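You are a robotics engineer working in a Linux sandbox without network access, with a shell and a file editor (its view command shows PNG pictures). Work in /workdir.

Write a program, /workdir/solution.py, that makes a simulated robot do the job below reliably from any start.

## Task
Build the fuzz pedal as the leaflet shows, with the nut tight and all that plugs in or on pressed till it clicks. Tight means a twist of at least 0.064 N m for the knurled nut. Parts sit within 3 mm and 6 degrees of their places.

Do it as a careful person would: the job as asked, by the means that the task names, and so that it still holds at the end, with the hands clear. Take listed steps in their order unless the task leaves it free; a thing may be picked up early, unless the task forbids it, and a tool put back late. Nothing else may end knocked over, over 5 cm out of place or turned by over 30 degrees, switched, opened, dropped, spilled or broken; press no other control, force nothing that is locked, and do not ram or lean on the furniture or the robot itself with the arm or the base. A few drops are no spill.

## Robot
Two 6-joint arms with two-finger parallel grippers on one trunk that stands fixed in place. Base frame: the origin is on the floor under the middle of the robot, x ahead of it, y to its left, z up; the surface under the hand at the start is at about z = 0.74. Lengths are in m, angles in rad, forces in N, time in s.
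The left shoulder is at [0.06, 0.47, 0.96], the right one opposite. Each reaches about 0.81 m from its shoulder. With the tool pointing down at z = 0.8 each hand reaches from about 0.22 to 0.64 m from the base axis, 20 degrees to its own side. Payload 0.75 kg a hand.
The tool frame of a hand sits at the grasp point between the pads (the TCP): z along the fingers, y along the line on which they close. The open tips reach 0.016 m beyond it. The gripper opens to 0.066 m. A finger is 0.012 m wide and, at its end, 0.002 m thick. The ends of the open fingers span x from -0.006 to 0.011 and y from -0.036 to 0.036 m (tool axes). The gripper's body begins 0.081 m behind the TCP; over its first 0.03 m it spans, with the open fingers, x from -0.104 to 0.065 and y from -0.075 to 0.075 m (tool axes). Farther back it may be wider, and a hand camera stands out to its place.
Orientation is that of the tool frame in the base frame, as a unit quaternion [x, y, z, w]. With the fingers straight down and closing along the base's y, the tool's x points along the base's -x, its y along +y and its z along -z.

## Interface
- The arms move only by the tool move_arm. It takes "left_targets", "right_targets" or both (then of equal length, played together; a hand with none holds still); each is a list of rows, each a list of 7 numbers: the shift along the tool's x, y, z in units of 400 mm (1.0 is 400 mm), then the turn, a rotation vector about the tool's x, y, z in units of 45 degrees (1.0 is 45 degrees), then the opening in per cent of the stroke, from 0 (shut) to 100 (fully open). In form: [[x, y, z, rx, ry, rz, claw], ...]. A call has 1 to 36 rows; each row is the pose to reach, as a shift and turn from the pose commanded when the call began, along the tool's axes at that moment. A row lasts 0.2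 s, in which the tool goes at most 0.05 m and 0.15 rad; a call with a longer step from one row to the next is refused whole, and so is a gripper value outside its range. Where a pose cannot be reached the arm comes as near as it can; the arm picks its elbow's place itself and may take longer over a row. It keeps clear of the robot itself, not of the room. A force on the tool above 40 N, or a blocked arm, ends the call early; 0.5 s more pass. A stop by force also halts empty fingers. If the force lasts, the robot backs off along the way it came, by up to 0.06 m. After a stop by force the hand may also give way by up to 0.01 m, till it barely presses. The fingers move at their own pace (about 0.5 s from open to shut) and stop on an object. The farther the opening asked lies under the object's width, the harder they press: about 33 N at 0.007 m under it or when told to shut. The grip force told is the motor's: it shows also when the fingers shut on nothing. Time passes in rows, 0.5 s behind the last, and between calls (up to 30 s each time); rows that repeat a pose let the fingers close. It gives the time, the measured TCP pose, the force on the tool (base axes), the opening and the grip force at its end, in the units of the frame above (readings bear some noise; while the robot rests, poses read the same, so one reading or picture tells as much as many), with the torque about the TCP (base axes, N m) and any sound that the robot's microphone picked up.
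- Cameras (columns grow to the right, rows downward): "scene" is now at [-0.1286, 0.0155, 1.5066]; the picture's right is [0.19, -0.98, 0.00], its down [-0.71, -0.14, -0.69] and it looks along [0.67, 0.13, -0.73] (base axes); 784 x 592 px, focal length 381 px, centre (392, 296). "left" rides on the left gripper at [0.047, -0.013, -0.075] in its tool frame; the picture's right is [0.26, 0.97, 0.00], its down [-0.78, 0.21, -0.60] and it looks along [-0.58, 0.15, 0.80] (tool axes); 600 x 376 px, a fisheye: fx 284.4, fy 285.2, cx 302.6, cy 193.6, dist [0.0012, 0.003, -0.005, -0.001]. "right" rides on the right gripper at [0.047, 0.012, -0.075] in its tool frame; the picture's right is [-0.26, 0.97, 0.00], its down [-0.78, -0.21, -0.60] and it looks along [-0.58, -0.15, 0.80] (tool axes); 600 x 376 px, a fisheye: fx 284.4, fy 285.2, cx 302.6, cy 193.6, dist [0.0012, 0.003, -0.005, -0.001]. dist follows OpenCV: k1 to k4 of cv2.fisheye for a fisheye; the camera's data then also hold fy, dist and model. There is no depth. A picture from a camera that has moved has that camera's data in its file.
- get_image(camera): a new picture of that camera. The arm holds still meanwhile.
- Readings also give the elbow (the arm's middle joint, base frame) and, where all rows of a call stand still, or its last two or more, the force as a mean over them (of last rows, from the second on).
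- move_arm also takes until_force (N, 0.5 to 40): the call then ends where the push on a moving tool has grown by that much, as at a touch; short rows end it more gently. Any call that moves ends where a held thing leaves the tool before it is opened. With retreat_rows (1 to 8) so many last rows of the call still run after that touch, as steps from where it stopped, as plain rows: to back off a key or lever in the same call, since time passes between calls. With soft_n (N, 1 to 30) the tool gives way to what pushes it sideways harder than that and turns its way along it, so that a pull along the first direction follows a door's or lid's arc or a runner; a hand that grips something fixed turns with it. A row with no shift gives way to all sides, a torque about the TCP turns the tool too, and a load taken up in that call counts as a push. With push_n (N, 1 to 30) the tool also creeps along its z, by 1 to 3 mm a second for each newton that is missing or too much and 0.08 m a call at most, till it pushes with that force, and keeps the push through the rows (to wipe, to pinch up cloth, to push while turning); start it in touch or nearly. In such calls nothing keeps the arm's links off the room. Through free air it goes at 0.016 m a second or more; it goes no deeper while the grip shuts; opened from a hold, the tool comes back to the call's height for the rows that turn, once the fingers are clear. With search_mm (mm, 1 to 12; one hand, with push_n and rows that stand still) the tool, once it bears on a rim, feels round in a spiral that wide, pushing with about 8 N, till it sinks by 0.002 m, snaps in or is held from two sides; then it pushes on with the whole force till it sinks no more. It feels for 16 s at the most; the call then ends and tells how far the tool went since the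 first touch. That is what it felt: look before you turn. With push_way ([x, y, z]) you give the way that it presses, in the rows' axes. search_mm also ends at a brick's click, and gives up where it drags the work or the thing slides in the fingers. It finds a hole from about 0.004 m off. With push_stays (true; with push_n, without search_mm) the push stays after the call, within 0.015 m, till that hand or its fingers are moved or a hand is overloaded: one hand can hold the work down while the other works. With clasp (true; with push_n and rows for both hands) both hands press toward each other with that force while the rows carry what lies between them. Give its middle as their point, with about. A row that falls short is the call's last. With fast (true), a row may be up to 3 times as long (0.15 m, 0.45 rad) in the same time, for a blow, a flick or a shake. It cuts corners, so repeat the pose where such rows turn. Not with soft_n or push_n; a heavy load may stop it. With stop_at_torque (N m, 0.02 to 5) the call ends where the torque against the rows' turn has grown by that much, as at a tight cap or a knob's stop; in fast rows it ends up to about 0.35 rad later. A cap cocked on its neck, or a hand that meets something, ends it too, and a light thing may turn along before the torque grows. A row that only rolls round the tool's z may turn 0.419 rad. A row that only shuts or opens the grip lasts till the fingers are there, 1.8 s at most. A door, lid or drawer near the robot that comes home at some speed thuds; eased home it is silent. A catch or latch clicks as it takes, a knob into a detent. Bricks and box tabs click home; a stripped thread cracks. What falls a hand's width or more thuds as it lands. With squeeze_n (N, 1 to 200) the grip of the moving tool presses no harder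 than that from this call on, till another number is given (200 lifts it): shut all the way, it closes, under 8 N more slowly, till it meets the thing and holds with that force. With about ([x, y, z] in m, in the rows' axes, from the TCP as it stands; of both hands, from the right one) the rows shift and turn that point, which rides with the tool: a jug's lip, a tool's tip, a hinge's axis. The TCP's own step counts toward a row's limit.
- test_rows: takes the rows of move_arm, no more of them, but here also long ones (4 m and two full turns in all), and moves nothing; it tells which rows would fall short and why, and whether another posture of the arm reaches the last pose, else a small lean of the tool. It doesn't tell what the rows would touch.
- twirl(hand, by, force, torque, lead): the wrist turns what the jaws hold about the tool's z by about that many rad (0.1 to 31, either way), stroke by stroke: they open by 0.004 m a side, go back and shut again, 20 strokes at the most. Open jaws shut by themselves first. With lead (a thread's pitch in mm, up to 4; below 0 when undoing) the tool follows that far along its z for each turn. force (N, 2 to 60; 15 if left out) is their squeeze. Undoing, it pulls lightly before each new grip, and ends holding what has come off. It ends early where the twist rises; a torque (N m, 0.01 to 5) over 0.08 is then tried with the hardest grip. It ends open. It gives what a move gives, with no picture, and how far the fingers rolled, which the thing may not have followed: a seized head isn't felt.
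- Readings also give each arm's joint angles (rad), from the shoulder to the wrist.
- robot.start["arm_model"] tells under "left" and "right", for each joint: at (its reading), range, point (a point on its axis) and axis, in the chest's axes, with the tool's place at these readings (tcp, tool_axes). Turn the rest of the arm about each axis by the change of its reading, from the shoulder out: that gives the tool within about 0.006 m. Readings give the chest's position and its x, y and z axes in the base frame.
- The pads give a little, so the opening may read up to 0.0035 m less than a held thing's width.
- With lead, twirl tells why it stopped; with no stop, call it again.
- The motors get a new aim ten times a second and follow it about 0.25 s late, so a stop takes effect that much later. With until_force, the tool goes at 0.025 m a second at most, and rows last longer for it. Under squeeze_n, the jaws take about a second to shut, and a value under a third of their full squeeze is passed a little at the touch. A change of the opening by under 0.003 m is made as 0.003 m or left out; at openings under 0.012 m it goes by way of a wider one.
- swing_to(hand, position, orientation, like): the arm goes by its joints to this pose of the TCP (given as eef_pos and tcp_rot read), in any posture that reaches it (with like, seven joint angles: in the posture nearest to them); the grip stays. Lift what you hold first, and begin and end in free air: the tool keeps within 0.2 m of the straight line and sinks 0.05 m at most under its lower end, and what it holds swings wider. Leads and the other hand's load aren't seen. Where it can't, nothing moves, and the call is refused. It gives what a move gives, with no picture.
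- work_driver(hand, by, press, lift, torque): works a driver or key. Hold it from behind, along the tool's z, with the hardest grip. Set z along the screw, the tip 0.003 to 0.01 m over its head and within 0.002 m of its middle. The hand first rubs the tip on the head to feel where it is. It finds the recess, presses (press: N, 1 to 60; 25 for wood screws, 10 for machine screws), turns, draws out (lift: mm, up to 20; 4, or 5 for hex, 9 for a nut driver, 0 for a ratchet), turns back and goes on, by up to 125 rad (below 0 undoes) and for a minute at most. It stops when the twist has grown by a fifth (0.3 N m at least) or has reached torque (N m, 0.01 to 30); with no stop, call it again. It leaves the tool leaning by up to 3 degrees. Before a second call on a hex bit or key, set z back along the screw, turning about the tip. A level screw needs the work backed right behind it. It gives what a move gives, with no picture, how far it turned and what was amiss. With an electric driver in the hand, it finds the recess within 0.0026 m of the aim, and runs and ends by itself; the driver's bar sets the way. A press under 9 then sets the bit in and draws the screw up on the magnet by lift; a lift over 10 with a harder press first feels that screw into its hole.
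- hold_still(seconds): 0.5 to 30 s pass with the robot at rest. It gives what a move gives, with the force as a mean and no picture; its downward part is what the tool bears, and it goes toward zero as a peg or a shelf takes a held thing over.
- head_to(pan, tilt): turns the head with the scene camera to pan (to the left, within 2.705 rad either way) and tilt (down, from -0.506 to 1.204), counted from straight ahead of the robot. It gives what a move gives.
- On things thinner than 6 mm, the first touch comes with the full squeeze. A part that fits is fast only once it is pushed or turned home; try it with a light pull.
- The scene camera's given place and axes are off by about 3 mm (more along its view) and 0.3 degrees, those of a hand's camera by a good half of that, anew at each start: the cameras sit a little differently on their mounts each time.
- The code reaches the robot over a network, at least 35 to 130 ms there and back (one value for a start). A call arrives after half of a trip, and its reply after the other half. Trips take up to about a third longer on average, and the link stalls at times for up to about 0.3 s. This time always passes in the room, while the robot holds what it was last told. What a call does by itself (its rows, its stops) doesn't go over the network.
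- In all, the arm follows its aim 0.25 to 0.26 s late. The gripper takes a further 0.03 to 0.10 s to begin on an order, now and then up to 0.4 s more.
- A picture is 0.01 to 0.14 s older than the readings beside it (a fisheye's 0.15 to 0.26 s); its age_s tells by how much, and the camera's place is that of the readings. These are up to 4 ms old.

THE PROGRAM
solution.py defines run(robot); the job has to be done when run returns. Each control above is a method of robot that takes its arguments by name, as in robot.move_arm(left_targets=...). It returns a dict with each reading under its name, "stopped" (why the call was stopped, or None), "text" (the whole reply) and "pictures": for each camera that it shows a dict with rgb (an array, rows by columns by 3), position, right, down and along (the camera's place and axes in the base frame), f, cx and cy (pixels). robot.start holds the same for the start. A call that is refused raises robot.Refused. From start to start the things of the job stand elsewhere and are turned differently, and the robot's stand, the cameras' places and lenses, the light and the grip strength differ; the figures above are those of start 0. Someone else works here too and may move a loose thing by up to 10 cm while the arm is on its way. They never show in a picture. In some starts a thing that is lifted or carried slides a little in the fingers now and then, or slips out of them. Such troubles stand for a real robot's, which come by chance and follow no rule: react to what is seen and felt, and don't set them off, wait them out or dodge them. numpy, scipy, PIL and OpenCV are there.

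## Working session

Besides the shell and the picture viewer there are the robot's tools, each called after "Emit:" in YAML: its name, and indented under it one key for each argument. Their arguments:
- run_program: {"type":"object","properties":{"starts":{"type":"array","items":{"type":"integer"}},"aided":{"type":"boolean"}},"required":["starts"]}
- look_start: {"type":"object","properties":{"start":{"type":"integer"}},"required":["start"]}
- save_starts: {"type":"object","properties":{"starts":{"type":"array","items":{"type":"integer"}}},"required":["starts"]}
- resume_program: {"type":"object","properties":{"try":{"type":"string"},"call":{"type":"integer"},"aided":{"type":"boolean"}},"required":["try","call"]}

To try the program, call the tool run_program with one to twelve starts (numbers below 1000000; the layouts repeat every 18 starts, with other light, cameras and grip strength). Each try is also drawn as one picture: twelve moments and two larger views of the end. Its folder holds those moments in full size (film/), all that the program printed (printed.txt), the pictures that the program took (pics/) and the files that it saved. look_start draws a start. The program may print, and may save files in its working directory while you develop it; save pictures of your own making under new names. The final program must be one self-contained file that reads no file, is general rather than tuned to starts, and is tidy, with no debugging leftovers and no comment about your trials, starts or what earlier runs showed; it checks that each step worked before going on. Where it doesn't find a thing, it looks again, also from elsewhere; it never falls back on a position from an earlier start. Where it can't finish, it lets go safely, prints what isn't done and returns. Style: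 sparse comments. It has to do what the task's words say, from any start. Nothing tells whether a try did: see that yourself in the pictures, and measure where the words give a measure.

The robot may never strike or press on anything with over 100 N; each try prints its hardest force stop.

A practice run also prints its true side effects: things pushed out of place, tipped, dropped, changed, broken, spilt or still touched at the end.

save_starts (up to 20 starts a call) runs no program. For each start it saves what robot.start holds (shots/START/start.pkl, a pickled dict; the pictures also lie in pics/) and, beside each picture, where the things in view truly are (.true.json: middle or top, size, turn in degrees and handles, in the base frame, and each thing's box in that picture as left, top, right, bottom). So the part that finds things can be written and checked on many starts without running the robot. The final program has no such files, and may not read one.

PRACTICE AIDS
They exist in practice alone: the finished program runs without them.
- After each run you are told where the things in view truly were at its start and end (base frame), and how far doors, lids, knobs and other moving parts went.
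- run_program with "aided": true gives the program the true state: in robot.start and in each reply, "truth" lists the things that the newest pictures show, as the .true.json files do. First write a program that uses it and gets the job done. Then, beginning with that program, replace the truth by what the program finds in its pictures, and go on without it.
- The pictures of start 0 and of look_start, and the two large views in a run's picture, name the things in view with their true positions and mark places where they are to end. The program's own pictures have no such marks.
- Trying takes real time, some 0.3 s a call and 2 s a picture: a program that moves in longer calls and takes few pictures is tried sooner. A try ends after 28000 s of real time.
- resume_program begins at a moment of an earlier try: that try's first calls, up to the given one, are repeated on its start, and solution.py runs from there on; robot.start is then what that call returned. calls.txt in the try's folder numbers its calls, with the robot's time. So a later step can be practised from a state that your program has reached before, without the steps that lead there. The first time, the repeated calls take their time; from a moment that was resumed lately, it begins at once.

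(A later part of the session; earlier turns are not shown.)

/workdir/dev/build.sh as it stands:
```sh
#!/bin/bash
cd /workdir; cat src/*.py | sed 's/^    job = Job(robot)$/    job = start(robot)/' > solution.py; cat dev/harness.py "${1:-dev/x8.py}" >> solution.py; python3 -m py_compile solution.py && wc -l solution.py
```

```bash
cd /workdir; cat src/j_job.py
```

```text
# ---------------------------------------------------------------- the job

SURVEY = np.array([[0.72, -0.27, 2.43, -0.04, 1.09, -0.57], [0.26, 0.24, 1.74, -0.12, 1.2, -1.52],
                   [0.44, 0.58, 1.25, -0.2, 1.1, -2.63], [0.76, 0.27, 1.83, -0.13, 1.05, -1.79],
                   [0.97, 0.37, 1.74, 0.02, 0.98, -0.61], [0.9, 0.56, 1.41, -0.3, 1.11, -0.14],
                   [0.74, 0.71, 1.24, -0.06, 0.97, -0.02], [0.77, 0.7, 1.22, 0.3, 1.29, 0.74],
                   [0.59, 0.92, 0.73, -0.02, 1.43, 0.07], [0.33, 0.46, 1.46, 0.04, 1.34, 0.05],
                   [0.56, 0.39, 1.63, 0.13, 1.09, 1.56], [0.65, 0.17, 1.98, 0.02, 0.88, 2.73],
                   [0.24, 0.38, 1.55, 0.01, 0.92, 2.8]])
PARKED = np.array([0.0, -0.2, 1.79, 0.0, 1.55, 0.0])
HOVER, NUT_STROKE = 0.04, 1.5 * pi
MISHAPS = Trouble, ValueError, IndexError, cv2.error  # A picture that shows too little can upset a fit.
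DITHER = np.c_[[0, 0, 1, -1, 0, 0, 1, -1, 1, -1], [0, 0, 0, 0, 1, -1, 1, -1, -1, 1], np.zeros((10, 4))] * MM


class Job:
    def __init__(self, robot):
        readings, self.sounds = dict(robot.start), []
        self.arms = [Arm(robot, hand, readings, self.sounds) for hand in HANDS]
        self.bench, self.active, self.move, self.troubled = Bench(), None, None, False
        self.planner = Planner(self.bench, self.arms)
        self.fitted, self.sure, self.excused = [], False, 0
        self.dropped, self.misfits, self.rolls, self.baffled = set(), 0, 0, False
        self.turned, self.twists, self.tight = 0.0, [], False

    @property
    def pedal(self):
        return self.bench.bodies["base"]

    @property
    def unlatched(self):
        """How many fitted parts are not clicked in, going by the snaps and pops heard."""
        clicked = self.sounds.count("snap") - self.sounds.count("pop") + self.excused
        return sum(KIT[name].clicks for name in self.fitted) - clicked

    def use(self, arm):
        """Only one hand at a time is over the table."""
        if self.active not in (None, arm):
            self.bench.travel(self.active, self.active.forward(PARKED))
        self.active = arm

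    def survey(self):
        for arm in self.arms:
            self.bench.travel(arm, arm.forward(PARKED))
        views = []
        for arm in self.arms:
            self.use(arm)
            own = []
            for q in SURVEY:
                self.bench.travel(arm, arm.forward(q))
                own.append(arm.look())
            arm.balance = balance_colours(own)
            arm.refresh(own[0])
            arm.mount = fit_mount(own)
            views += [arm.view(view.picture, view.read, view.gap) for view in own]
        found = find_kit(views)
        print({n: round(float(s), 2) for n, (s, b) in found.items()})  #D
        for name in KIT:
            score, body = found.get(name, (0, None))
            if score > 0.45:
                self.bench.bodies[name] = body
            else:
                self.bench.missing[name] = body.centre if body else np.array([0.42, 0, TABLE])
        for body in self.bench.others():
            self.bench.adopt(body, views)
        self.bench.mark_out()

    def peer(self, place, earlier, height=0.085):
        """A close view of a place, or None if no hand gets there."""
        arm, T = self.planner.viewpoint(place, earlier, self.active, height)
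        if arm:
            self.use(arm)
            arm.opening = STROKE
            self.bench.travel(arm, T)
            return arm.look()

    def seek(self, name, last, places=()):
        """Looks for a part where it was last known to be, then at further places; if it is found, gives the views."""
        part, scene, views, leads = self.planner.parts[name], self.bench.others(name), [], []
        queue, best = [last] * 3 + list(places), (0.3, None)
        home = self.fitted and name != "base" and Body(name, part.model, self.pedal.T @ part.place)
        while queue:
            place = queue.pop(0) * [1, 1, 0] + TABLE * UP
            view = self.peer(place, views, max(0.085, 1.4 * part.model.radius))
            if not view:
                continue
            views.append(view)
            score, body = find_lost(views, name, part, place, scene, [best[1], home], name in STANDS and name not in self.dropped)
            if body: note("search", views[-1], [body], scene, score, np.r_[body.centre - last, 0, 0, 0]); dump(f"seek{len(NOTES) - 1}", (views, name, place, scene)); print("     up", body.T[2, :3], body.perched)  #D
            if body and part.model.large:
                score -= 4 * max(self.bench.outside(body.centre), 0)  # The floor beyond the table can pass for a large part.
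            best = max(best, (score, body), key=SCORE)
            if score > 0.28 and hypot(*(body.centre - place)[:2]) > 0.04:
                if all(np.linalg.norm(body.centre - lead) > 0.03 for lead in leads):
                    leads.append(body.centre)
                    queue[:0] = [body.centre] * 2
            elif len(views) > 1 and score > max(0.6 - 0.05 * len(views), 0.42 - 0.015 * len(views), 0.3, best[0] - 0.1):
                self.bench.adopt(body, views)
                body.vouched = True
                return views
            if len(views) % 6 == 0 and best[1]:
                queue.insert(0, best[1].centre)
                best = max(0.3, best[0] - 0.1), best[1]

    def search(self, name):
        """Finds a missing part, and any of its neighbours that it has pushed."""
        last, places = self.bench.missing[name], grid(np.arange(0.24, 0.62, 0.09), np.arange(-0.36, 0.37, 0.09), [TABLE])
        views = self.seek(name, last, sorted(places[self.bench.outside(places) < 0.06], key=lambda place: np.linalg.norm(place - last)))
        if not views:
            raise Stuck(f"the {name} cannot be found")
        for other in self.bench.others(name):
            scene = self.bench.others(other.name)
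            near = other.name in KIT and other.gap_to(np.vstack([last, self.bench.bodies[name].points])).min() < 0.02
            showing = best_views(views, other.centre, scene, 2, views) if near else []
            if showing: print("   neighbour", other.name, round(fit_lying(showing, other.at(other.T), scene, (3, 1.5)), 2))  #D
            if showing and fit_lying(showing, other.at(other.T), scene, (3, 1.5)) < 0.35:
                self.seek(other.name, other.centre)

    def holding(self, arm):
        return abs(arm.gap - self.move.width) < 3 * MM

    def back_off(self):
        """After trouble: the hand clear of everything, and empty."""
        arm = self.active
        if arm.load and self.holding(arm) and self.move.returns < 2:
            self.move.returns += 1
            arm.line(raised(arm.tool, 0.02), learn=0)
            self.move.goal = self.move.body.T
            self.put_down(self.move)
            self.bench.lose(self.move.body)
        elif arm.load:
            self.bench.lose(arm.load.at(arm.tool @ arm.load.T))
            self.dropped.add(arm.load.name)
            arm.load = None
            arm.grip(arm.gap + LET_GO)
        else:
            arm.line(raised(arm.tool, 0.03), learn=0)

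    def locate(self, body, view):
        """Corrects the pose of a body on the table from a close view."""
        part, scene = self.planner.parts[body.name], self.bench.others(body.name)
        trial, centre = body.at(body.T), body.centre
        shift = best_shift([Outline(view, trial, scene)], 14)
        trial.shift(np.r_[view.on_level(view.project(centre) + shift, centre[2]) - centre, 0, 0, 0])
        support = fit_lying([view], trial, scene, (4, 2.5, 1.5))
        score = max(support, (support + likeness([view], trial, part.key, scene)) / 2)
        if body.name.endswith("knob") and body.T[2, 2] > 0.9:
            trial.T = trial.T @ pose(R=rot_z(pointer_angle(view, trial)))
        if body.name.endswith("jack"):
            turned = trial.at(trial.T)
            trial = turned if orient([view], turned, scene) > 0.01 else trial
        if not part.turns and abs(body.T[2, 2]) > 0.9:
            trial.T = pose(trial.T[:3, 3], body.T[:3, :3])
        note("locate", view, [trial], scene, score, offset(trial.T, body.T))  #D
        if score > 0.3:
            body.T = trial.T
        elif not body.vouched:
            self.bench.lose(body)
            raise Trouble(f"the {body.name} is not where it was")

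    def inspect(self, arm, view):
        """Corrects the pose of the load in the hand; tells whether it still sits as it was gripped."""
        load, key = arm.load, self.planner.parts[arm.load.name].key
        tool, scene = view.T @ inv(arm.mount), self.bench.others(load.name)

        def trial(start, shift, turn, reaches=(6, 4, 2.5, 1.5)):
            body = load.at(tool @ start)
            fit = Fit(scene).free(body, shift, turn, axes=tool[:3, :3]).see([view], [body]).solve(reaches)
            return max(fit.support() - 0.1, (fit.support() + likeness([view], body, key, scene)) / 2), inv(tool) @ body.T

        def strayed(T):
            before, now = (view.project(apply(tool @ P, load.model.points)) for P in (self.move.held, T))
            tipped = angle_between(T[:3, 2], self.move.held[:3, 2]) / DEG
            return max(np.linalg.norm(now - before, axis=1).mean(), 0.6 * tipped) > 6 + 2 * self.move.alarms

        score, T = trial(self.move.held, [0.8, 0.2, 1.5 if load.model.large else 0.12], [0.3, 0.4, self.move.play])
        if self.move.regarded:
            unmoved = trial(self.move.held, 0.1, 0.3, (1.5,))
            print("      unmoved", round(unmoved[0], 2), round(score, 2))  #D
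            score, T = unmoved if unmoved[0] > score - 0.05 else (score, T)
        if score < 0.33 or strayed(T):
            slides = itertools.product((0, 3, -3, 6, -6), (0, 4), (0, 12, -12))
            starts = [pose(FINGERTIP + [x * MM, 0, z * MM], rot_y(turn * DEG)) @ pose(-FINGERTIP) @ self.move.held for x, z, turn in slides]
            other, slid = max((trial(start, [2, 0.3, 1.5], [1.5, 5, 3]) for start in starts), key=SCORE)
            print("   slid?", round(score, 2), round(other, 2), offset(slid, self.move.held) * np.repeat([1e3, 1 / DEG], 3))  #D
            plain = other > score + 0.08 + 0.07 * self.move.alarms and (other > 0.4 or score < 0.2)
            if plain if strayed(slid) else other > score + 0.15 or strayed(T):
                score, T = other, slid
        firm = not strayed(T)
        note(f"inspect {firm}", view, [load.at(tool @ T)], scene, score, offset(T, self.move.held))  #D
        if load.name.endswith("knob") and (tool @ T)[2, 2] > 0.9:
            T = T @ pose(R=rot_z(pointer_angle(view, load.at(tool @ T))))
            print("      pointer", round(offset(T, self.move.held)[5] / DEG, 1))  #D
        load.T = T
        return firm

    def straddle(self, arm, T, body):
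        """Brings the open fingers down to T, a second time if they miss it; tells whether nothing was in their way."""
        tips = apply(T, hull(arm.opening))[:, 2].min() - body.points[:, 2].min()
        goal = raised(T, -1.5 * MM * (-0.5 * MM < tips < 1.2 * MM))
        for first in (True, False):
            arm.line(withdrawn(goal, 0.018), learn=0.8 * first)
            if body.name in STANDS:
                arm.descend(T, np.array([9, 5, 2]) * MM)
            arm.line(goal, learn=0)
            miss = arm.miss(T)
            print("straddle", miss * 1e3)  #D
            if miss[2] < -4 * MM or miss[2] < 2 * MM and hypot(*miss[:2]) < 2.5 * MM:
                break
            goal = nudge(goal, np.r_[miss * 0.8 * first, 0, 0, 0])
        if -4 * MM < miss[2] < -1 * MM:
            arm.line(raised(goal, 0.8 * miss[2]), learn=0)
        return arm.miss(T)[2] > -4 * MM

    def regard(self, move):
        """Looks at the load over the bare table; unless it has tipped, how it sits there becomes its seat."""
        arm, loose = move.arm, self.planner.parts[move.body.name].drop
        firm = self.inspect(arm, arm.look())
        if not firm and angle_between(arm.load.T[:3, 2], move.held[:3, 2]) > (15 if loose else 4) * DEG:
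            return False
        yaw = heading(move.held[:3, :3].T @ arm.load.T[:3, 0])
        move.held = arm.load.T if loose else pose(arm.load.T[:3, 3], move.held[:3, :3] @ rot_z(yaw * (move.play > 1)))
        move.regarded = True
        return True

    def take(self, move):
        arm, body, self.move = move.arm, move.body, move
        self.use(arm)
        arm.opening = move.width + move.spare
        self.bench.travel(arm, raised(body.T @ move.grasp, HOVER))
        self.locate(body, arm.look())
        T = body.T @ move.grasp
        turned = np.linalg.norm(offset(T, arm.tool)[3:]) > 25 * DEG
        if turned or arm.leeway(T) < -0.03 or self.bench.clearance(T, arm.opening, body.name, ground=False) < 0.3:
            raise Trouble(f"the {body.name} needs another grasp")
        if self.straddle(arm, T, body):
            arm.grip(0)
        print("take", arm.hand, body.name, "miss", arm.miss(T) * 1e3, "tilt", round(angle_between(T[:3, 2], -UP) / DEG))  #D
        print("gap", arm.gap, move.width, arm.reading("grip_force"), "miss", arm.miss(T) * 1e3)  #D
        if arm.opening or not 0.6 * move.width < arm.gap < move.width + 3 * MM:
            arm.grip(move.width + move.spare)
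            self.bench.lose(body)
            raise Trouble(f"the {body.name} is not in the fingers")
        held, move.width = inv(arm.tool) @ body.T, arm.gap + 1 * MM
        held[1, 3] = inv(move.grasp)[1, 3]
        move.held = pose(held[:3, 3], inv(move.grasp)[:3, :3])
        arm.load = body.at(move.held)
        del self.bench.bodies[body.name]
        arm.line(raised(arm.tool, 0.02))
        return self.regard(move)

    def let_go(self, move):
        """Opens as far as there is room, and farther if the fingers still bear on something."""
        arm = move.arm
        body, arm.load = arm.load.at(arm.tool @ arm.load.T), None
        room = {spare: min(self.bench.clearance(arm.tool, move.width + spare, None, False), 1) for spare in (10 * MM, 7 * MM, LET_GO)}
        arm.relax()
        arm.grip(move.width + max(room, key=lambda spare: room[spare] + 10 * spare))
        for _ in range(3):
            if arm.reading("grip_force") > 3:
                arm.grip(arm.opening + 4 * MM)
        print("let go", arm.gap, arm.reading("grip_force"))  #D
        return body

    def put_down(self, move):
        arm = move.arm
        level = arm.load.at(move.goal).points[:, 2].min()

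        def landing():
            T = move.goal @ inv(arm.load.T)
            if arm.leeway(T) < -0.02 or self.bench.clearance(T, move.width, None, ground=False) < 0 or \
                    angle_between(T[:3, 2], (move.goal @ move.grasp)[:3, 2]) > 10 * DEG:
                T = move.goal @ move.grasp
            return raised(T, max(level - apply(T, arm.load.points)[:, 2].min(), TABLE - apply(T, hull(move.width))[:, 2].min()))

        self.bench.travel(arm, raised(landing(), 0.012))
        self.inspect(arm, arm.look())
        T = landing()
< truncated lines 281-368 >
...rm.press(2)
        if not sunk():
            arm.feel()
        print("FEEL", round(start * 1e3, 1), -arm.miss(T) * 1e3)  #D
        return sunk() and np.linalg.norm(arm.miss(T)[:2]) < 4 * MM

    def seat(self, arm, T, part, patient):
        """Presses the load home; tells whether it may be let go. If patient, it has to have clicked for that."""
        snaps, heights = self.sounds.count("snap"), [-arm.miss(T)[2]]
        presses = (8, 1.0), (14, part.entry + 0.5 * MM), (20, 3.5 * MM), (26, 3.5 * MM)
        for force, highest in presses[:3] if part.holds[0].axis is None else presses:
            if not -3 * MM < heights[-1] < highest or (self.unlatched < 0 if part.clicks else heights[-1] < 1.5 * MM):
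                break
            arm.press(force)
            heights.append(-arm.miss(T)[2])
            print("PRESS", force, -arm.miss(T) * 1e3, arm.reading("ft_force"))  #D
        arm.press(3)
        if not part.clicks:
            return heights[-1] < 3 * MM
        inside, slid = min(heights[:2]) < min(part.entry - 1.4 * MM, 4 * MM), heights[-1] < -3 * MM
        return self.unlatched < 0 or slid or inside and (self.sounds.count("snap") > snaps or not patient)

    def install(self, move):
        arm, name = move.arm, move.body.name
        part, place = KIT[name], inv(self.pedal.T) @ move.goal
        self.excused += min(self.unlatched, 0)
        for attempt, dither in enumerate(DITHER[:5] if part.clicks else DITHER):
            T, entered = self.enter(arm, nudge(place, dither), part.entry)
            if part.drop:
                entered = self.peck(arm, T)
            elif not entered and part.clicks and attempt % 2:
                entered = self.wiggle(arm, T, part.entry)
            if entered and (part.drop or self.seat(arm, T, part, self.misfits < (8 if self.may_be_rolled(name) else 2))):
                break
            arm.line(raised(T, -arm.miss(T)[2] + 2 * MM), 0.005, learn=0)
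            arm.line(raised(T, part.entry + 0.014), 0.005, learn=0)
            self.misfits += entered
            if entered or self.unlatched > 0:
                raise Trouble(f"the {name} does not go home")
        else:
            raise Trouble(f"the {name} does not go in")
        self.fitted.append(name)
        self.sure = not part.clicks or self.unlatched <= 0
        body = self.let_go(move)
        if name.endswith("knob"):
            self.point(move, body)
        arm.line(raised(arm.tool, 0.03), learn=0)
        arm.grip(move.width + 0.025)
        if not part.clicks:
            self.sure = self.verify(arm, name)

    def point(self, move, knob):
        """Turns a knob that the open fingers are still round till its line points as on the leaflet."""
        arm, opening = move.arm, move.arm.opening
        for _ in range(3):
            view = arm.look()
            Fit(self.bench.others()).free(knob, 1.5, [1, 1, 0.1]).see([view], [knob]).solve((5, 3, 1.5))
            error = wrap(heading(knob.T[:, 0]) + pointer_angle(view, knob) - heading(self.pedal.T[:, 0]))
            note("point", view, [knob], self.bench.others(), 0, np.r_[0, 0, 0, 0, 0, error])  #D
            if abs(error) < 2.5 * DEG:
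                break
            arm.grip(0)
            arm.roll(np.clip(error, -0.5, 0.5), apply(inv(arm.tool), knob.centre))
            arm.relax()
            arm.grip(opening)

    def check(self, view, name, lift):
        """Looks at a part that should sit by lift over its place; gives how far over it it does, or None if it is not there."""
        part = KIT[name]
        body = Body(name, part.model, raised(self.pedal.T @ part.place, lift))
        if name != "cover":
            view.others = [body]
            self.sight(view.arm, [view])
            view.others, body.T = [], raised(self.pedal.T @ part.place, lift)
        scene = self.bench.others()
        fit = Fit(scene).free(body, [0.5, 0.5, 2], [1, 1, 2]).see([view], [body]).solve((5, 3, 1.5))
        off = offset(body.T, self.pedal.T @ part.place)
        note("check", view, [body], scene, fit.support(), off)  #D
        return off[2] if fit.support() > 0.2 else None

    def verify(self, arm, name):
        """Whether a part that does not click is seen in its place, from here or else from other sides."""
        views, lift = [arm.look()], 6 * MM * (name == "nut")
        while self.check(views[-1], name, lift) is None:
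            view = len(views) < 3 and self.peer(apply(self.pedal.T, KIT[name].place[:3, 3]), views)
            if not view:
                return False
            views.append(view)
        return True

    def push(self, name):
        """Presses on a fitted part with shut fingertips, if it can be got at."""
        spot = KIT["blue pot" if name == "board" else name].place[:3, 3] * [1, 1, 0]
        depth, prism = self.pedal.model.cast(spot + 0.1 * UP, -UP[None])
        if self.pedal.model.prisms[prism[0]].colour == "orange":
            return True
        spot = spot + (0.1 - depth[0]) * UP
        arm, turn = self.planner.fingertip(apply(self.pedal.T, spot))
        self.use(arm)
        arm.opening = 0.03
        self.bench.travel(arm, pose(apply(self.pedal.T, spot) + 0.025 * UP - turn @ FINGERTIP, turn))
        self.sight(arm, [arm.look()])
        T, arm.opening = pose(apply(self.pedal.T, spot) - turn @ FINGERTIP, turn), 0.0
        for _ in range(3):
            arm.line(raised(T, 0.012))
            if arm.descend(T, np.array([8, 5, 2, -1]) * MM) < 1.8 * MM:
                break
        for force in (8, 14, 20, 24):
            if self.unlatched > 0 and -arm.miss(T)[2] > -4 * MM:
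                arm.press(force)
                print("PUSH", name, force, -arm.miss(T) * 1e3, arm.reading("ft_force"))  #D
        arm.press(3)
        arm.line(raised(arm.tool, 0.025), learn=0)
        return True

    def mend(self, names):
        """Presses these parts in turn till all fitted parts are clicked in; tells whether they are."""
        for name in names:
            if self.unlatched > 0 and KIT[name].clicks:
                self.persist(f"pressing the {name}", lambda: self.push(name), 4)
        return self.unlatched <= 0

    def screw(self):
        """Gives the nut one stroke; tells whether the twist has risen to tight."""
        def grasp(height):
            tip = apply(self.pedal.T, KIT["nut"].place[:3, 3]) + height * UP
            q = arm.joints(pose(tip + FINGERTIP[2] * UP, DOWN))
            turn = arm.forward(np.r_[q[:5], -arm.side * NUT_STROKE / 2])[:3, :3]
            return pose(tip - turn @ FINGERTIP, turn)

        arm = self.planner.builder
        self.use(arm)
        arm.opening = 0.031
        self.bench.travel(arm, grasp(0.032))
        expected = max(6 * MM - self.turned / (2 * pi) * 0.9 * MM, 0)
        height = self.check(arm.look(), "nut", expected) or expected
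        T = grasp(np.clip(height, 0, 6 * MM) + 2.5 * MM)
        arm.line(raised(T, 0.017))
        arm.descend(T, np.array([12, 8, 5, 2, 0]) * MM)
        arm.grip(0)
        print("NUT", round(self.turned / 2 / pi, 2), round(height * 1e3, 1), "gap", arm.gap, -arm.miss(T) * 1e3)  #D
        try:
            if abs(arm.gap - 0.0195) > 2.5 * MM:
                raise Trouble("the nut is not in the fingers")
            pivot = apply(inv(arm.tool) @ T, FINGERTIP) * [1, 0, 1]
            arm.press(7)
            angle, rises = 0.0, [0.0]
            while angle < NUT_STROKE - 0.05 and not self.tight:
                step = 1 if rises[-1] > 0.075 else 3 if rises[-1] > 0.045 else 7 if self.turned > 10 * pi else 70
                step = min(step * DEG, NUT_STROKE - angle)
                twist = arm.roll(step, pivot)
                angle, self.turned = angle + step, self.turned + step
                rises.append(twist - np.median(self.twists[:24] + [twist]))
                self.twists.append(twist)
                self.tight = any(len(rises) > n and np.mean(rises[-n:]) > least and min(rises[-n:]) > 0.04
                                 for n, least in ((4, 0.095), (14, 0.075)))
            print("   twists", np.array(self.twists[-len(rises) + 1:]), -arm.miss(T) * 1e3, arm.gap)  #D
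        finally:
            arm.relax()
            arm.grip(0.031)
        arm.line(raised(arm.tool, 0.025), learn=0)
        return self.tight

    def recover(self):
        if self.troubled:
            self.back_off()
            self.troubled = False
        while self.bench.missing:
            self.search(next(iter(self.bench.missing)))

    def persist(self, what, step, tries=12):
        """Repeats a step till it says that it is done, and recovers from trouble in between."""
        for _ in range(tries):
            try:
                self.recover()
                if step():
                    return
            except MISHAPS as trouble:
                print(f"Trouble with {what}: {trouble}")
                if not isinstance(trouble, Trouble): import traceback; print("CRASH", traceback.format_exc()); say("CRASH", trouble)  #D
                self.troubled = True
        raise Stuck(f"{what} keeps failing")

    def dislodge(self, body):
        """A part that no hand can take is looked at again; the next time it is drawn into the open with shut fingertips."""
        self.bench.lose(body)
        self.baffled = not self.baffled
        print("BAFFLED", body.name, self.baffled)  #D
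        if not self.baffled:
            spot, way = body.top_over(apply(body.T, body.model.centres[0])), self.planner.way_out(body)
            arm, turn = self.planner.fingertip(spot)
            self.use(arm)
            T, arm.opening = pose(spot - turn @ FINGERTIP, turn), 0.0
            self.bench.travel(arm, raised(T, 0.012))
            arm.descend(T, np.array([8, 5, 2, -1]) * MM)
            arm.line(nudge(T, np.r_[way - 3 * MM * UP, 0, 0, 0]), 0.006, learn=0)
            print("DRAG", way * 1e3, -arm.miss(T) * 1e3, arm.reading("ft_force"))  #D
            arm.relax()
            arm.line(raised(arm.tool, 0.025), learn=0)
            self.dropped.add(body.name)

    def arrange(self):
        """Makes one move toward a good place for the base; tells whether it is there."""
        there, move = self.planner.workplace()
        if move:
            self.take(move)
            self.put_down(move)
        elif not there:
            self.dislodge(self.pedal)
        return there

    def may_be_rolled(self, name):
        """A jack looks the same on its four long sides, but clicks in on only one."""
        return name.endswith("jack") and name in self.dropped

    def fit(self, name):
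        """Makes one move toward fitting a part; tells whether that has fitted it."""
        self.secure(name)
        body, planner = self.bench.bodies[name], self.planner
        if self.may_be_rolled(name) and self.rolls < self.misfits:
            body.T, self.rolls = rolled(body, 90), self.misfits
        move = planner.unstacking(name) or planner.boldly(lambda: planner.fitting(body) or planner.staging(body)) or planner.clearing(body)
        if not move:
            self.dislodge(body)
            return False
        arm, firm = move.arm, self.take(move)
        if not move.fits:
            self.put_down(move)
            return False
        for _ in range(4):
            room = self.bench.clearance(move.goal @ inv(arm.load.T), move.width, None, ground=False)
            if not firm or room < -1 and not KIT[name].drop:
                break
            with suppress(Slid):
                self.install(move)
                return True
            print("SLID")  #D
            self.bench.travel(arm, raised(body.T @ inv(move.held), 0.02))
            firm = self.regard(move)
            move.alarms += 1
        raise Trouble(f"the {name} sits badly in the fingers")

    def disown(self, name):
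        """Counts a part that does not sit right as loose again."""
        self.fitted.remove(name)
        self.planner.assemble(self.fitted)
        body = self.bench.bodies[name] = Body(name, KIT[name].model, self.pedal.T @ KIT[name].place)
        if name.endswith("jack"):
            body.T = body.T @ pose(R=rot_z(pi))
        if not KIT[name].clicks:
            self.bench.lose(body)

    def secure(self, name):
        """If a fitted part was heard to come loose, presses those round this one's place till it clicks again."""
        nearest = sorted(reversed(self.fitted), key=lambda other: np.linalg.norm((KIT[other].place - KIT[name].place)[:2, 3]))
        nearest = [other for other in nearest if KIT[other].clicks]
        if not self.mend(nearest[:1] * 2 + nearest[1:] + nearest[:2]):
            print(f"A part near the {name} came loose and was not heard to click in again.")
            self.excused += self.unlatched

    def add(self, name):
        """Fits a part, anew if it does not sit right, and sees to it that all is still clicked in."""
        self.misfits = self.rolls = 0
        for chances in (2, 1, 0):
            self.persist(f"fitting the {name}", lambda: name in self.fitted or self.fit(name), 36)
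            if name == "nut" and self.sure:
                checkpoint(self, "nut on")  #D
                self.persist("tightening the nut", self.screw, 14)
            self.planner.assemble(self.fitted)
            if self.sure or KIT[name].clicks and self.mend([name] * 2):
                break
            if not chances:
                raise Stuck(f"the {name} does not sit right")
            print("DISOWN", name)  #D
            self.disown(name)
        self.secure(name)

    def build(self):
        if not self.bench.bodies:  #D<
            self.survey()  #D>
            checkpoint(self, "survey")  #D
        if not self.fitted:  #D<
            self.persist("placing the base", self.arrange)  #D>
            checkpoint(self, "arranged")  #D
        for name in ORDER:
            if name in self.fitted and (name != "nut" or self.tight): continue  #D
            print("=====", name)  #D
            self.add(name)
            checkpoint(self, name)  #D
            if name == LAST: break  #D

    def leave(self):
        """Sets down what is still held, where it came from or else right below, and parks the hand."""
        arm = self.active
        if arm and (arm.load or self.troubled):
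            with suppress(*MISHAPS):
                self.back_off()
        if arm and arm.load:
            with suppress(Trouble):
                arm.line(raised(arm.tool, self.bench.lift_needed(apply(raised(arm.tool, -1), arm.load.points), None) - 1.015), learn=0)
            with suppress(Trouble):
                self.let_go(self.move)
        for _ in range(3):
            with suppress(Trouble):
                self.use(None)


def run(robot):
    job = Job(robot)
    try:
        job.build()
    except (Stuck, *MISHAPS) as problem:
        print(f"Not done: {problem}. Still to fit: {', '.join(name for name in ORDER if name not in job.fitted) or 'nothing'}.")
        say("Not done", problem)  #D
    finally:
        job.leave()
    finish(job)  #D
```

```bash
cd /workdir; sed -n 278,372p src/j_job.py; dev/build.sh
```

```text
        self.bench.travel(arm, raised(landing(), 0.012))
        self.inspect(arm, arm.look())
        T = landing()
        arm.line(raised(T, -1.5 * MM), stride=0.006, learn=0)
        print("put", arm.miss(T) * 1e3, arm.reading("ft_force"), "tilt", round(angle_between(T[:3, 2], -UP) / DEG))  #D
        body = settled(self.let_go(move))
        body.T = raised(body.T, level - body.points[:, 2].min())
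        self.bench.bodies[body.name] = body
        righted = angle_between(move.body.T[2, :3], move.goal[2, :3]) > 0.3 and KIT[body.name].rests[0] is UPRIGHT
        if move.body.perched or righted:
            self.bench.lose(body)
        arm.line(withdrawn(arm.tool, 0.02))

    def sight(self, arm, views):
        """Corrects the pedal's pose from close views."""
        for view in views if arm.load else ():
            view.others = [arm.load.at(view.T @ inv(arm.mount) @ arm.load.T)]
        score, T = fit_pedal(views, self.pedal, self.bench.others("base"))
        note("sight", views[-1], [self.pedal.at(T)], self.bench.others("base"), score, offset(T, self.pedal.T))  #D
        if score < 0.2:
            self.bench.lose(self.pedal)
            raise Trouble("the pedal is not where it was")
        self.pedal.T = T

    def sight_aside(self, arm, T):
        """Sights the pedal from beside a tool pose at which the load hides it: from both sides, if both are over the table."""
        asides = [nudge(T, np.r_[self.pedal.T[:3, 0] * side * 0.07, 0, 0, 0]) for side in (1, -1)]
        beyond = [self.bench.outside(apply(P, arm.load.centre)) if arm.leeway(P) > 0 else np.inf for P in asides]
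        views = []
        for aside, distance in zip(asides, beyond):
            if distance <= max(min(beyond), 0.01) < np.inf:
                self.bench.travel(arm, aside)
                views.append(arm.look())
        self.sight(arm, views)

    def aim(self, arm, place):
        """The tool pose that brings the load to its place, by a new picture."""
        view = arm.look()
        if not self.inspect(arm, view):
            raise Slid(f"the {arm.load.name} has slid in the fingers")
        if not arm.load.model.large:
            self.sight(arm, [view])
        print("      load on pedal", offset(inv(self.pedal.T) @ arm.tool @ arm.load.T, place) * np.repeat([1e3, 1 / DEG], 3))  #D
        T = self.pedal.T @ place @ inv(arm.load.T)
        if arm.leeway(T) < -0.03 or np.abs(arm.joints(T) - arm.read).max() > 1.2:
            raise Trouble(f"the {arm.load.name} cannot be brought to its place as it is held")
        return T

    def enter(self, arm, place, entry):
        """Lowers the load into its place from just above; gives the tool's goal, and whether it got past the rim."""
        def above():
            return raised(self.pedal.T @ place @ inv(arm.load.T), 0.065 if arm.load.name == "cover" else entry + 0.016)

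        if arm.load.model.large:
            self.sight_aside(arm, above())
        self.bench.travel(arm, above())
        for _ in range(3):
            arm.line(raised(self.aim(arm, place), entry + 0.009), 0.005)
            T = self.aim(arm, place)
            if arm.descend(T, entry + np.array([6.5, 4, 2]) * MM) < 1.4 * MM:
                break
            print("AGAIN", -arm.miss(T) * 1e3)  #D
            arm.line(raised(T, entry + 0.014))
        print("ABOVE", -arm.miss(T) * 1e3)  #D
        for height in np.linspace(entry, -1 * MM, int(entry / (4.5 * MM)) + 2)[1:]:
            arm.line(raised(T, height), 0.002, learn=0)
            print("ENTER", round(height * 1e3, 1), -arm.miss(T) * 1e3, arm.reading("ft_force"))  #D
            if -arm.miss(T)[2] > max(height + 3 * MM, 5.5 * MM):
                return T, False
        return T, True

    def peck(self, arm, T):
        """Lowers a ring that hangs on a shoulder anew from just over it, till it slips past; tells whether it has."""
        for dither in DITHER:
            height = -arm.miss(T)[2]
            if not 3 * MM < height < 8.5 * MM:
                break
            arm.line(raised(nudge(T, 0.5 * dither), height + 2 * MM), 0.002, learn=0)
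            arm.line(nudge(T, 0.5 * dither), 0.002, learn=0)
            print("PECK", -arm.miss(T) * 1e3)  #D
        return -arm.miss(T)[2] < 3 * MM

    def wiggle(self, arm, T, entry):
        """Eases a load that bears on the rim of its place into it; tells whether it went in."""
        def sunk():
            return -arm.miss(T)[2] < max(min(start, entry) - 2 * MM, 3 * MM)

        start = -arm.miss(T)[2]
        if start > entry + 3 * MM:
            return False
        arm.press(2)
        if not sunk():
            arm.feel()
        print("FEEL", round(start * 1e3, 1), -arm.miss(T) * 1e3)  #D
        return sunk() and np.linalg.norm(arm.miss(T)[:2]) < 4 * MM
2646 solution.py
```

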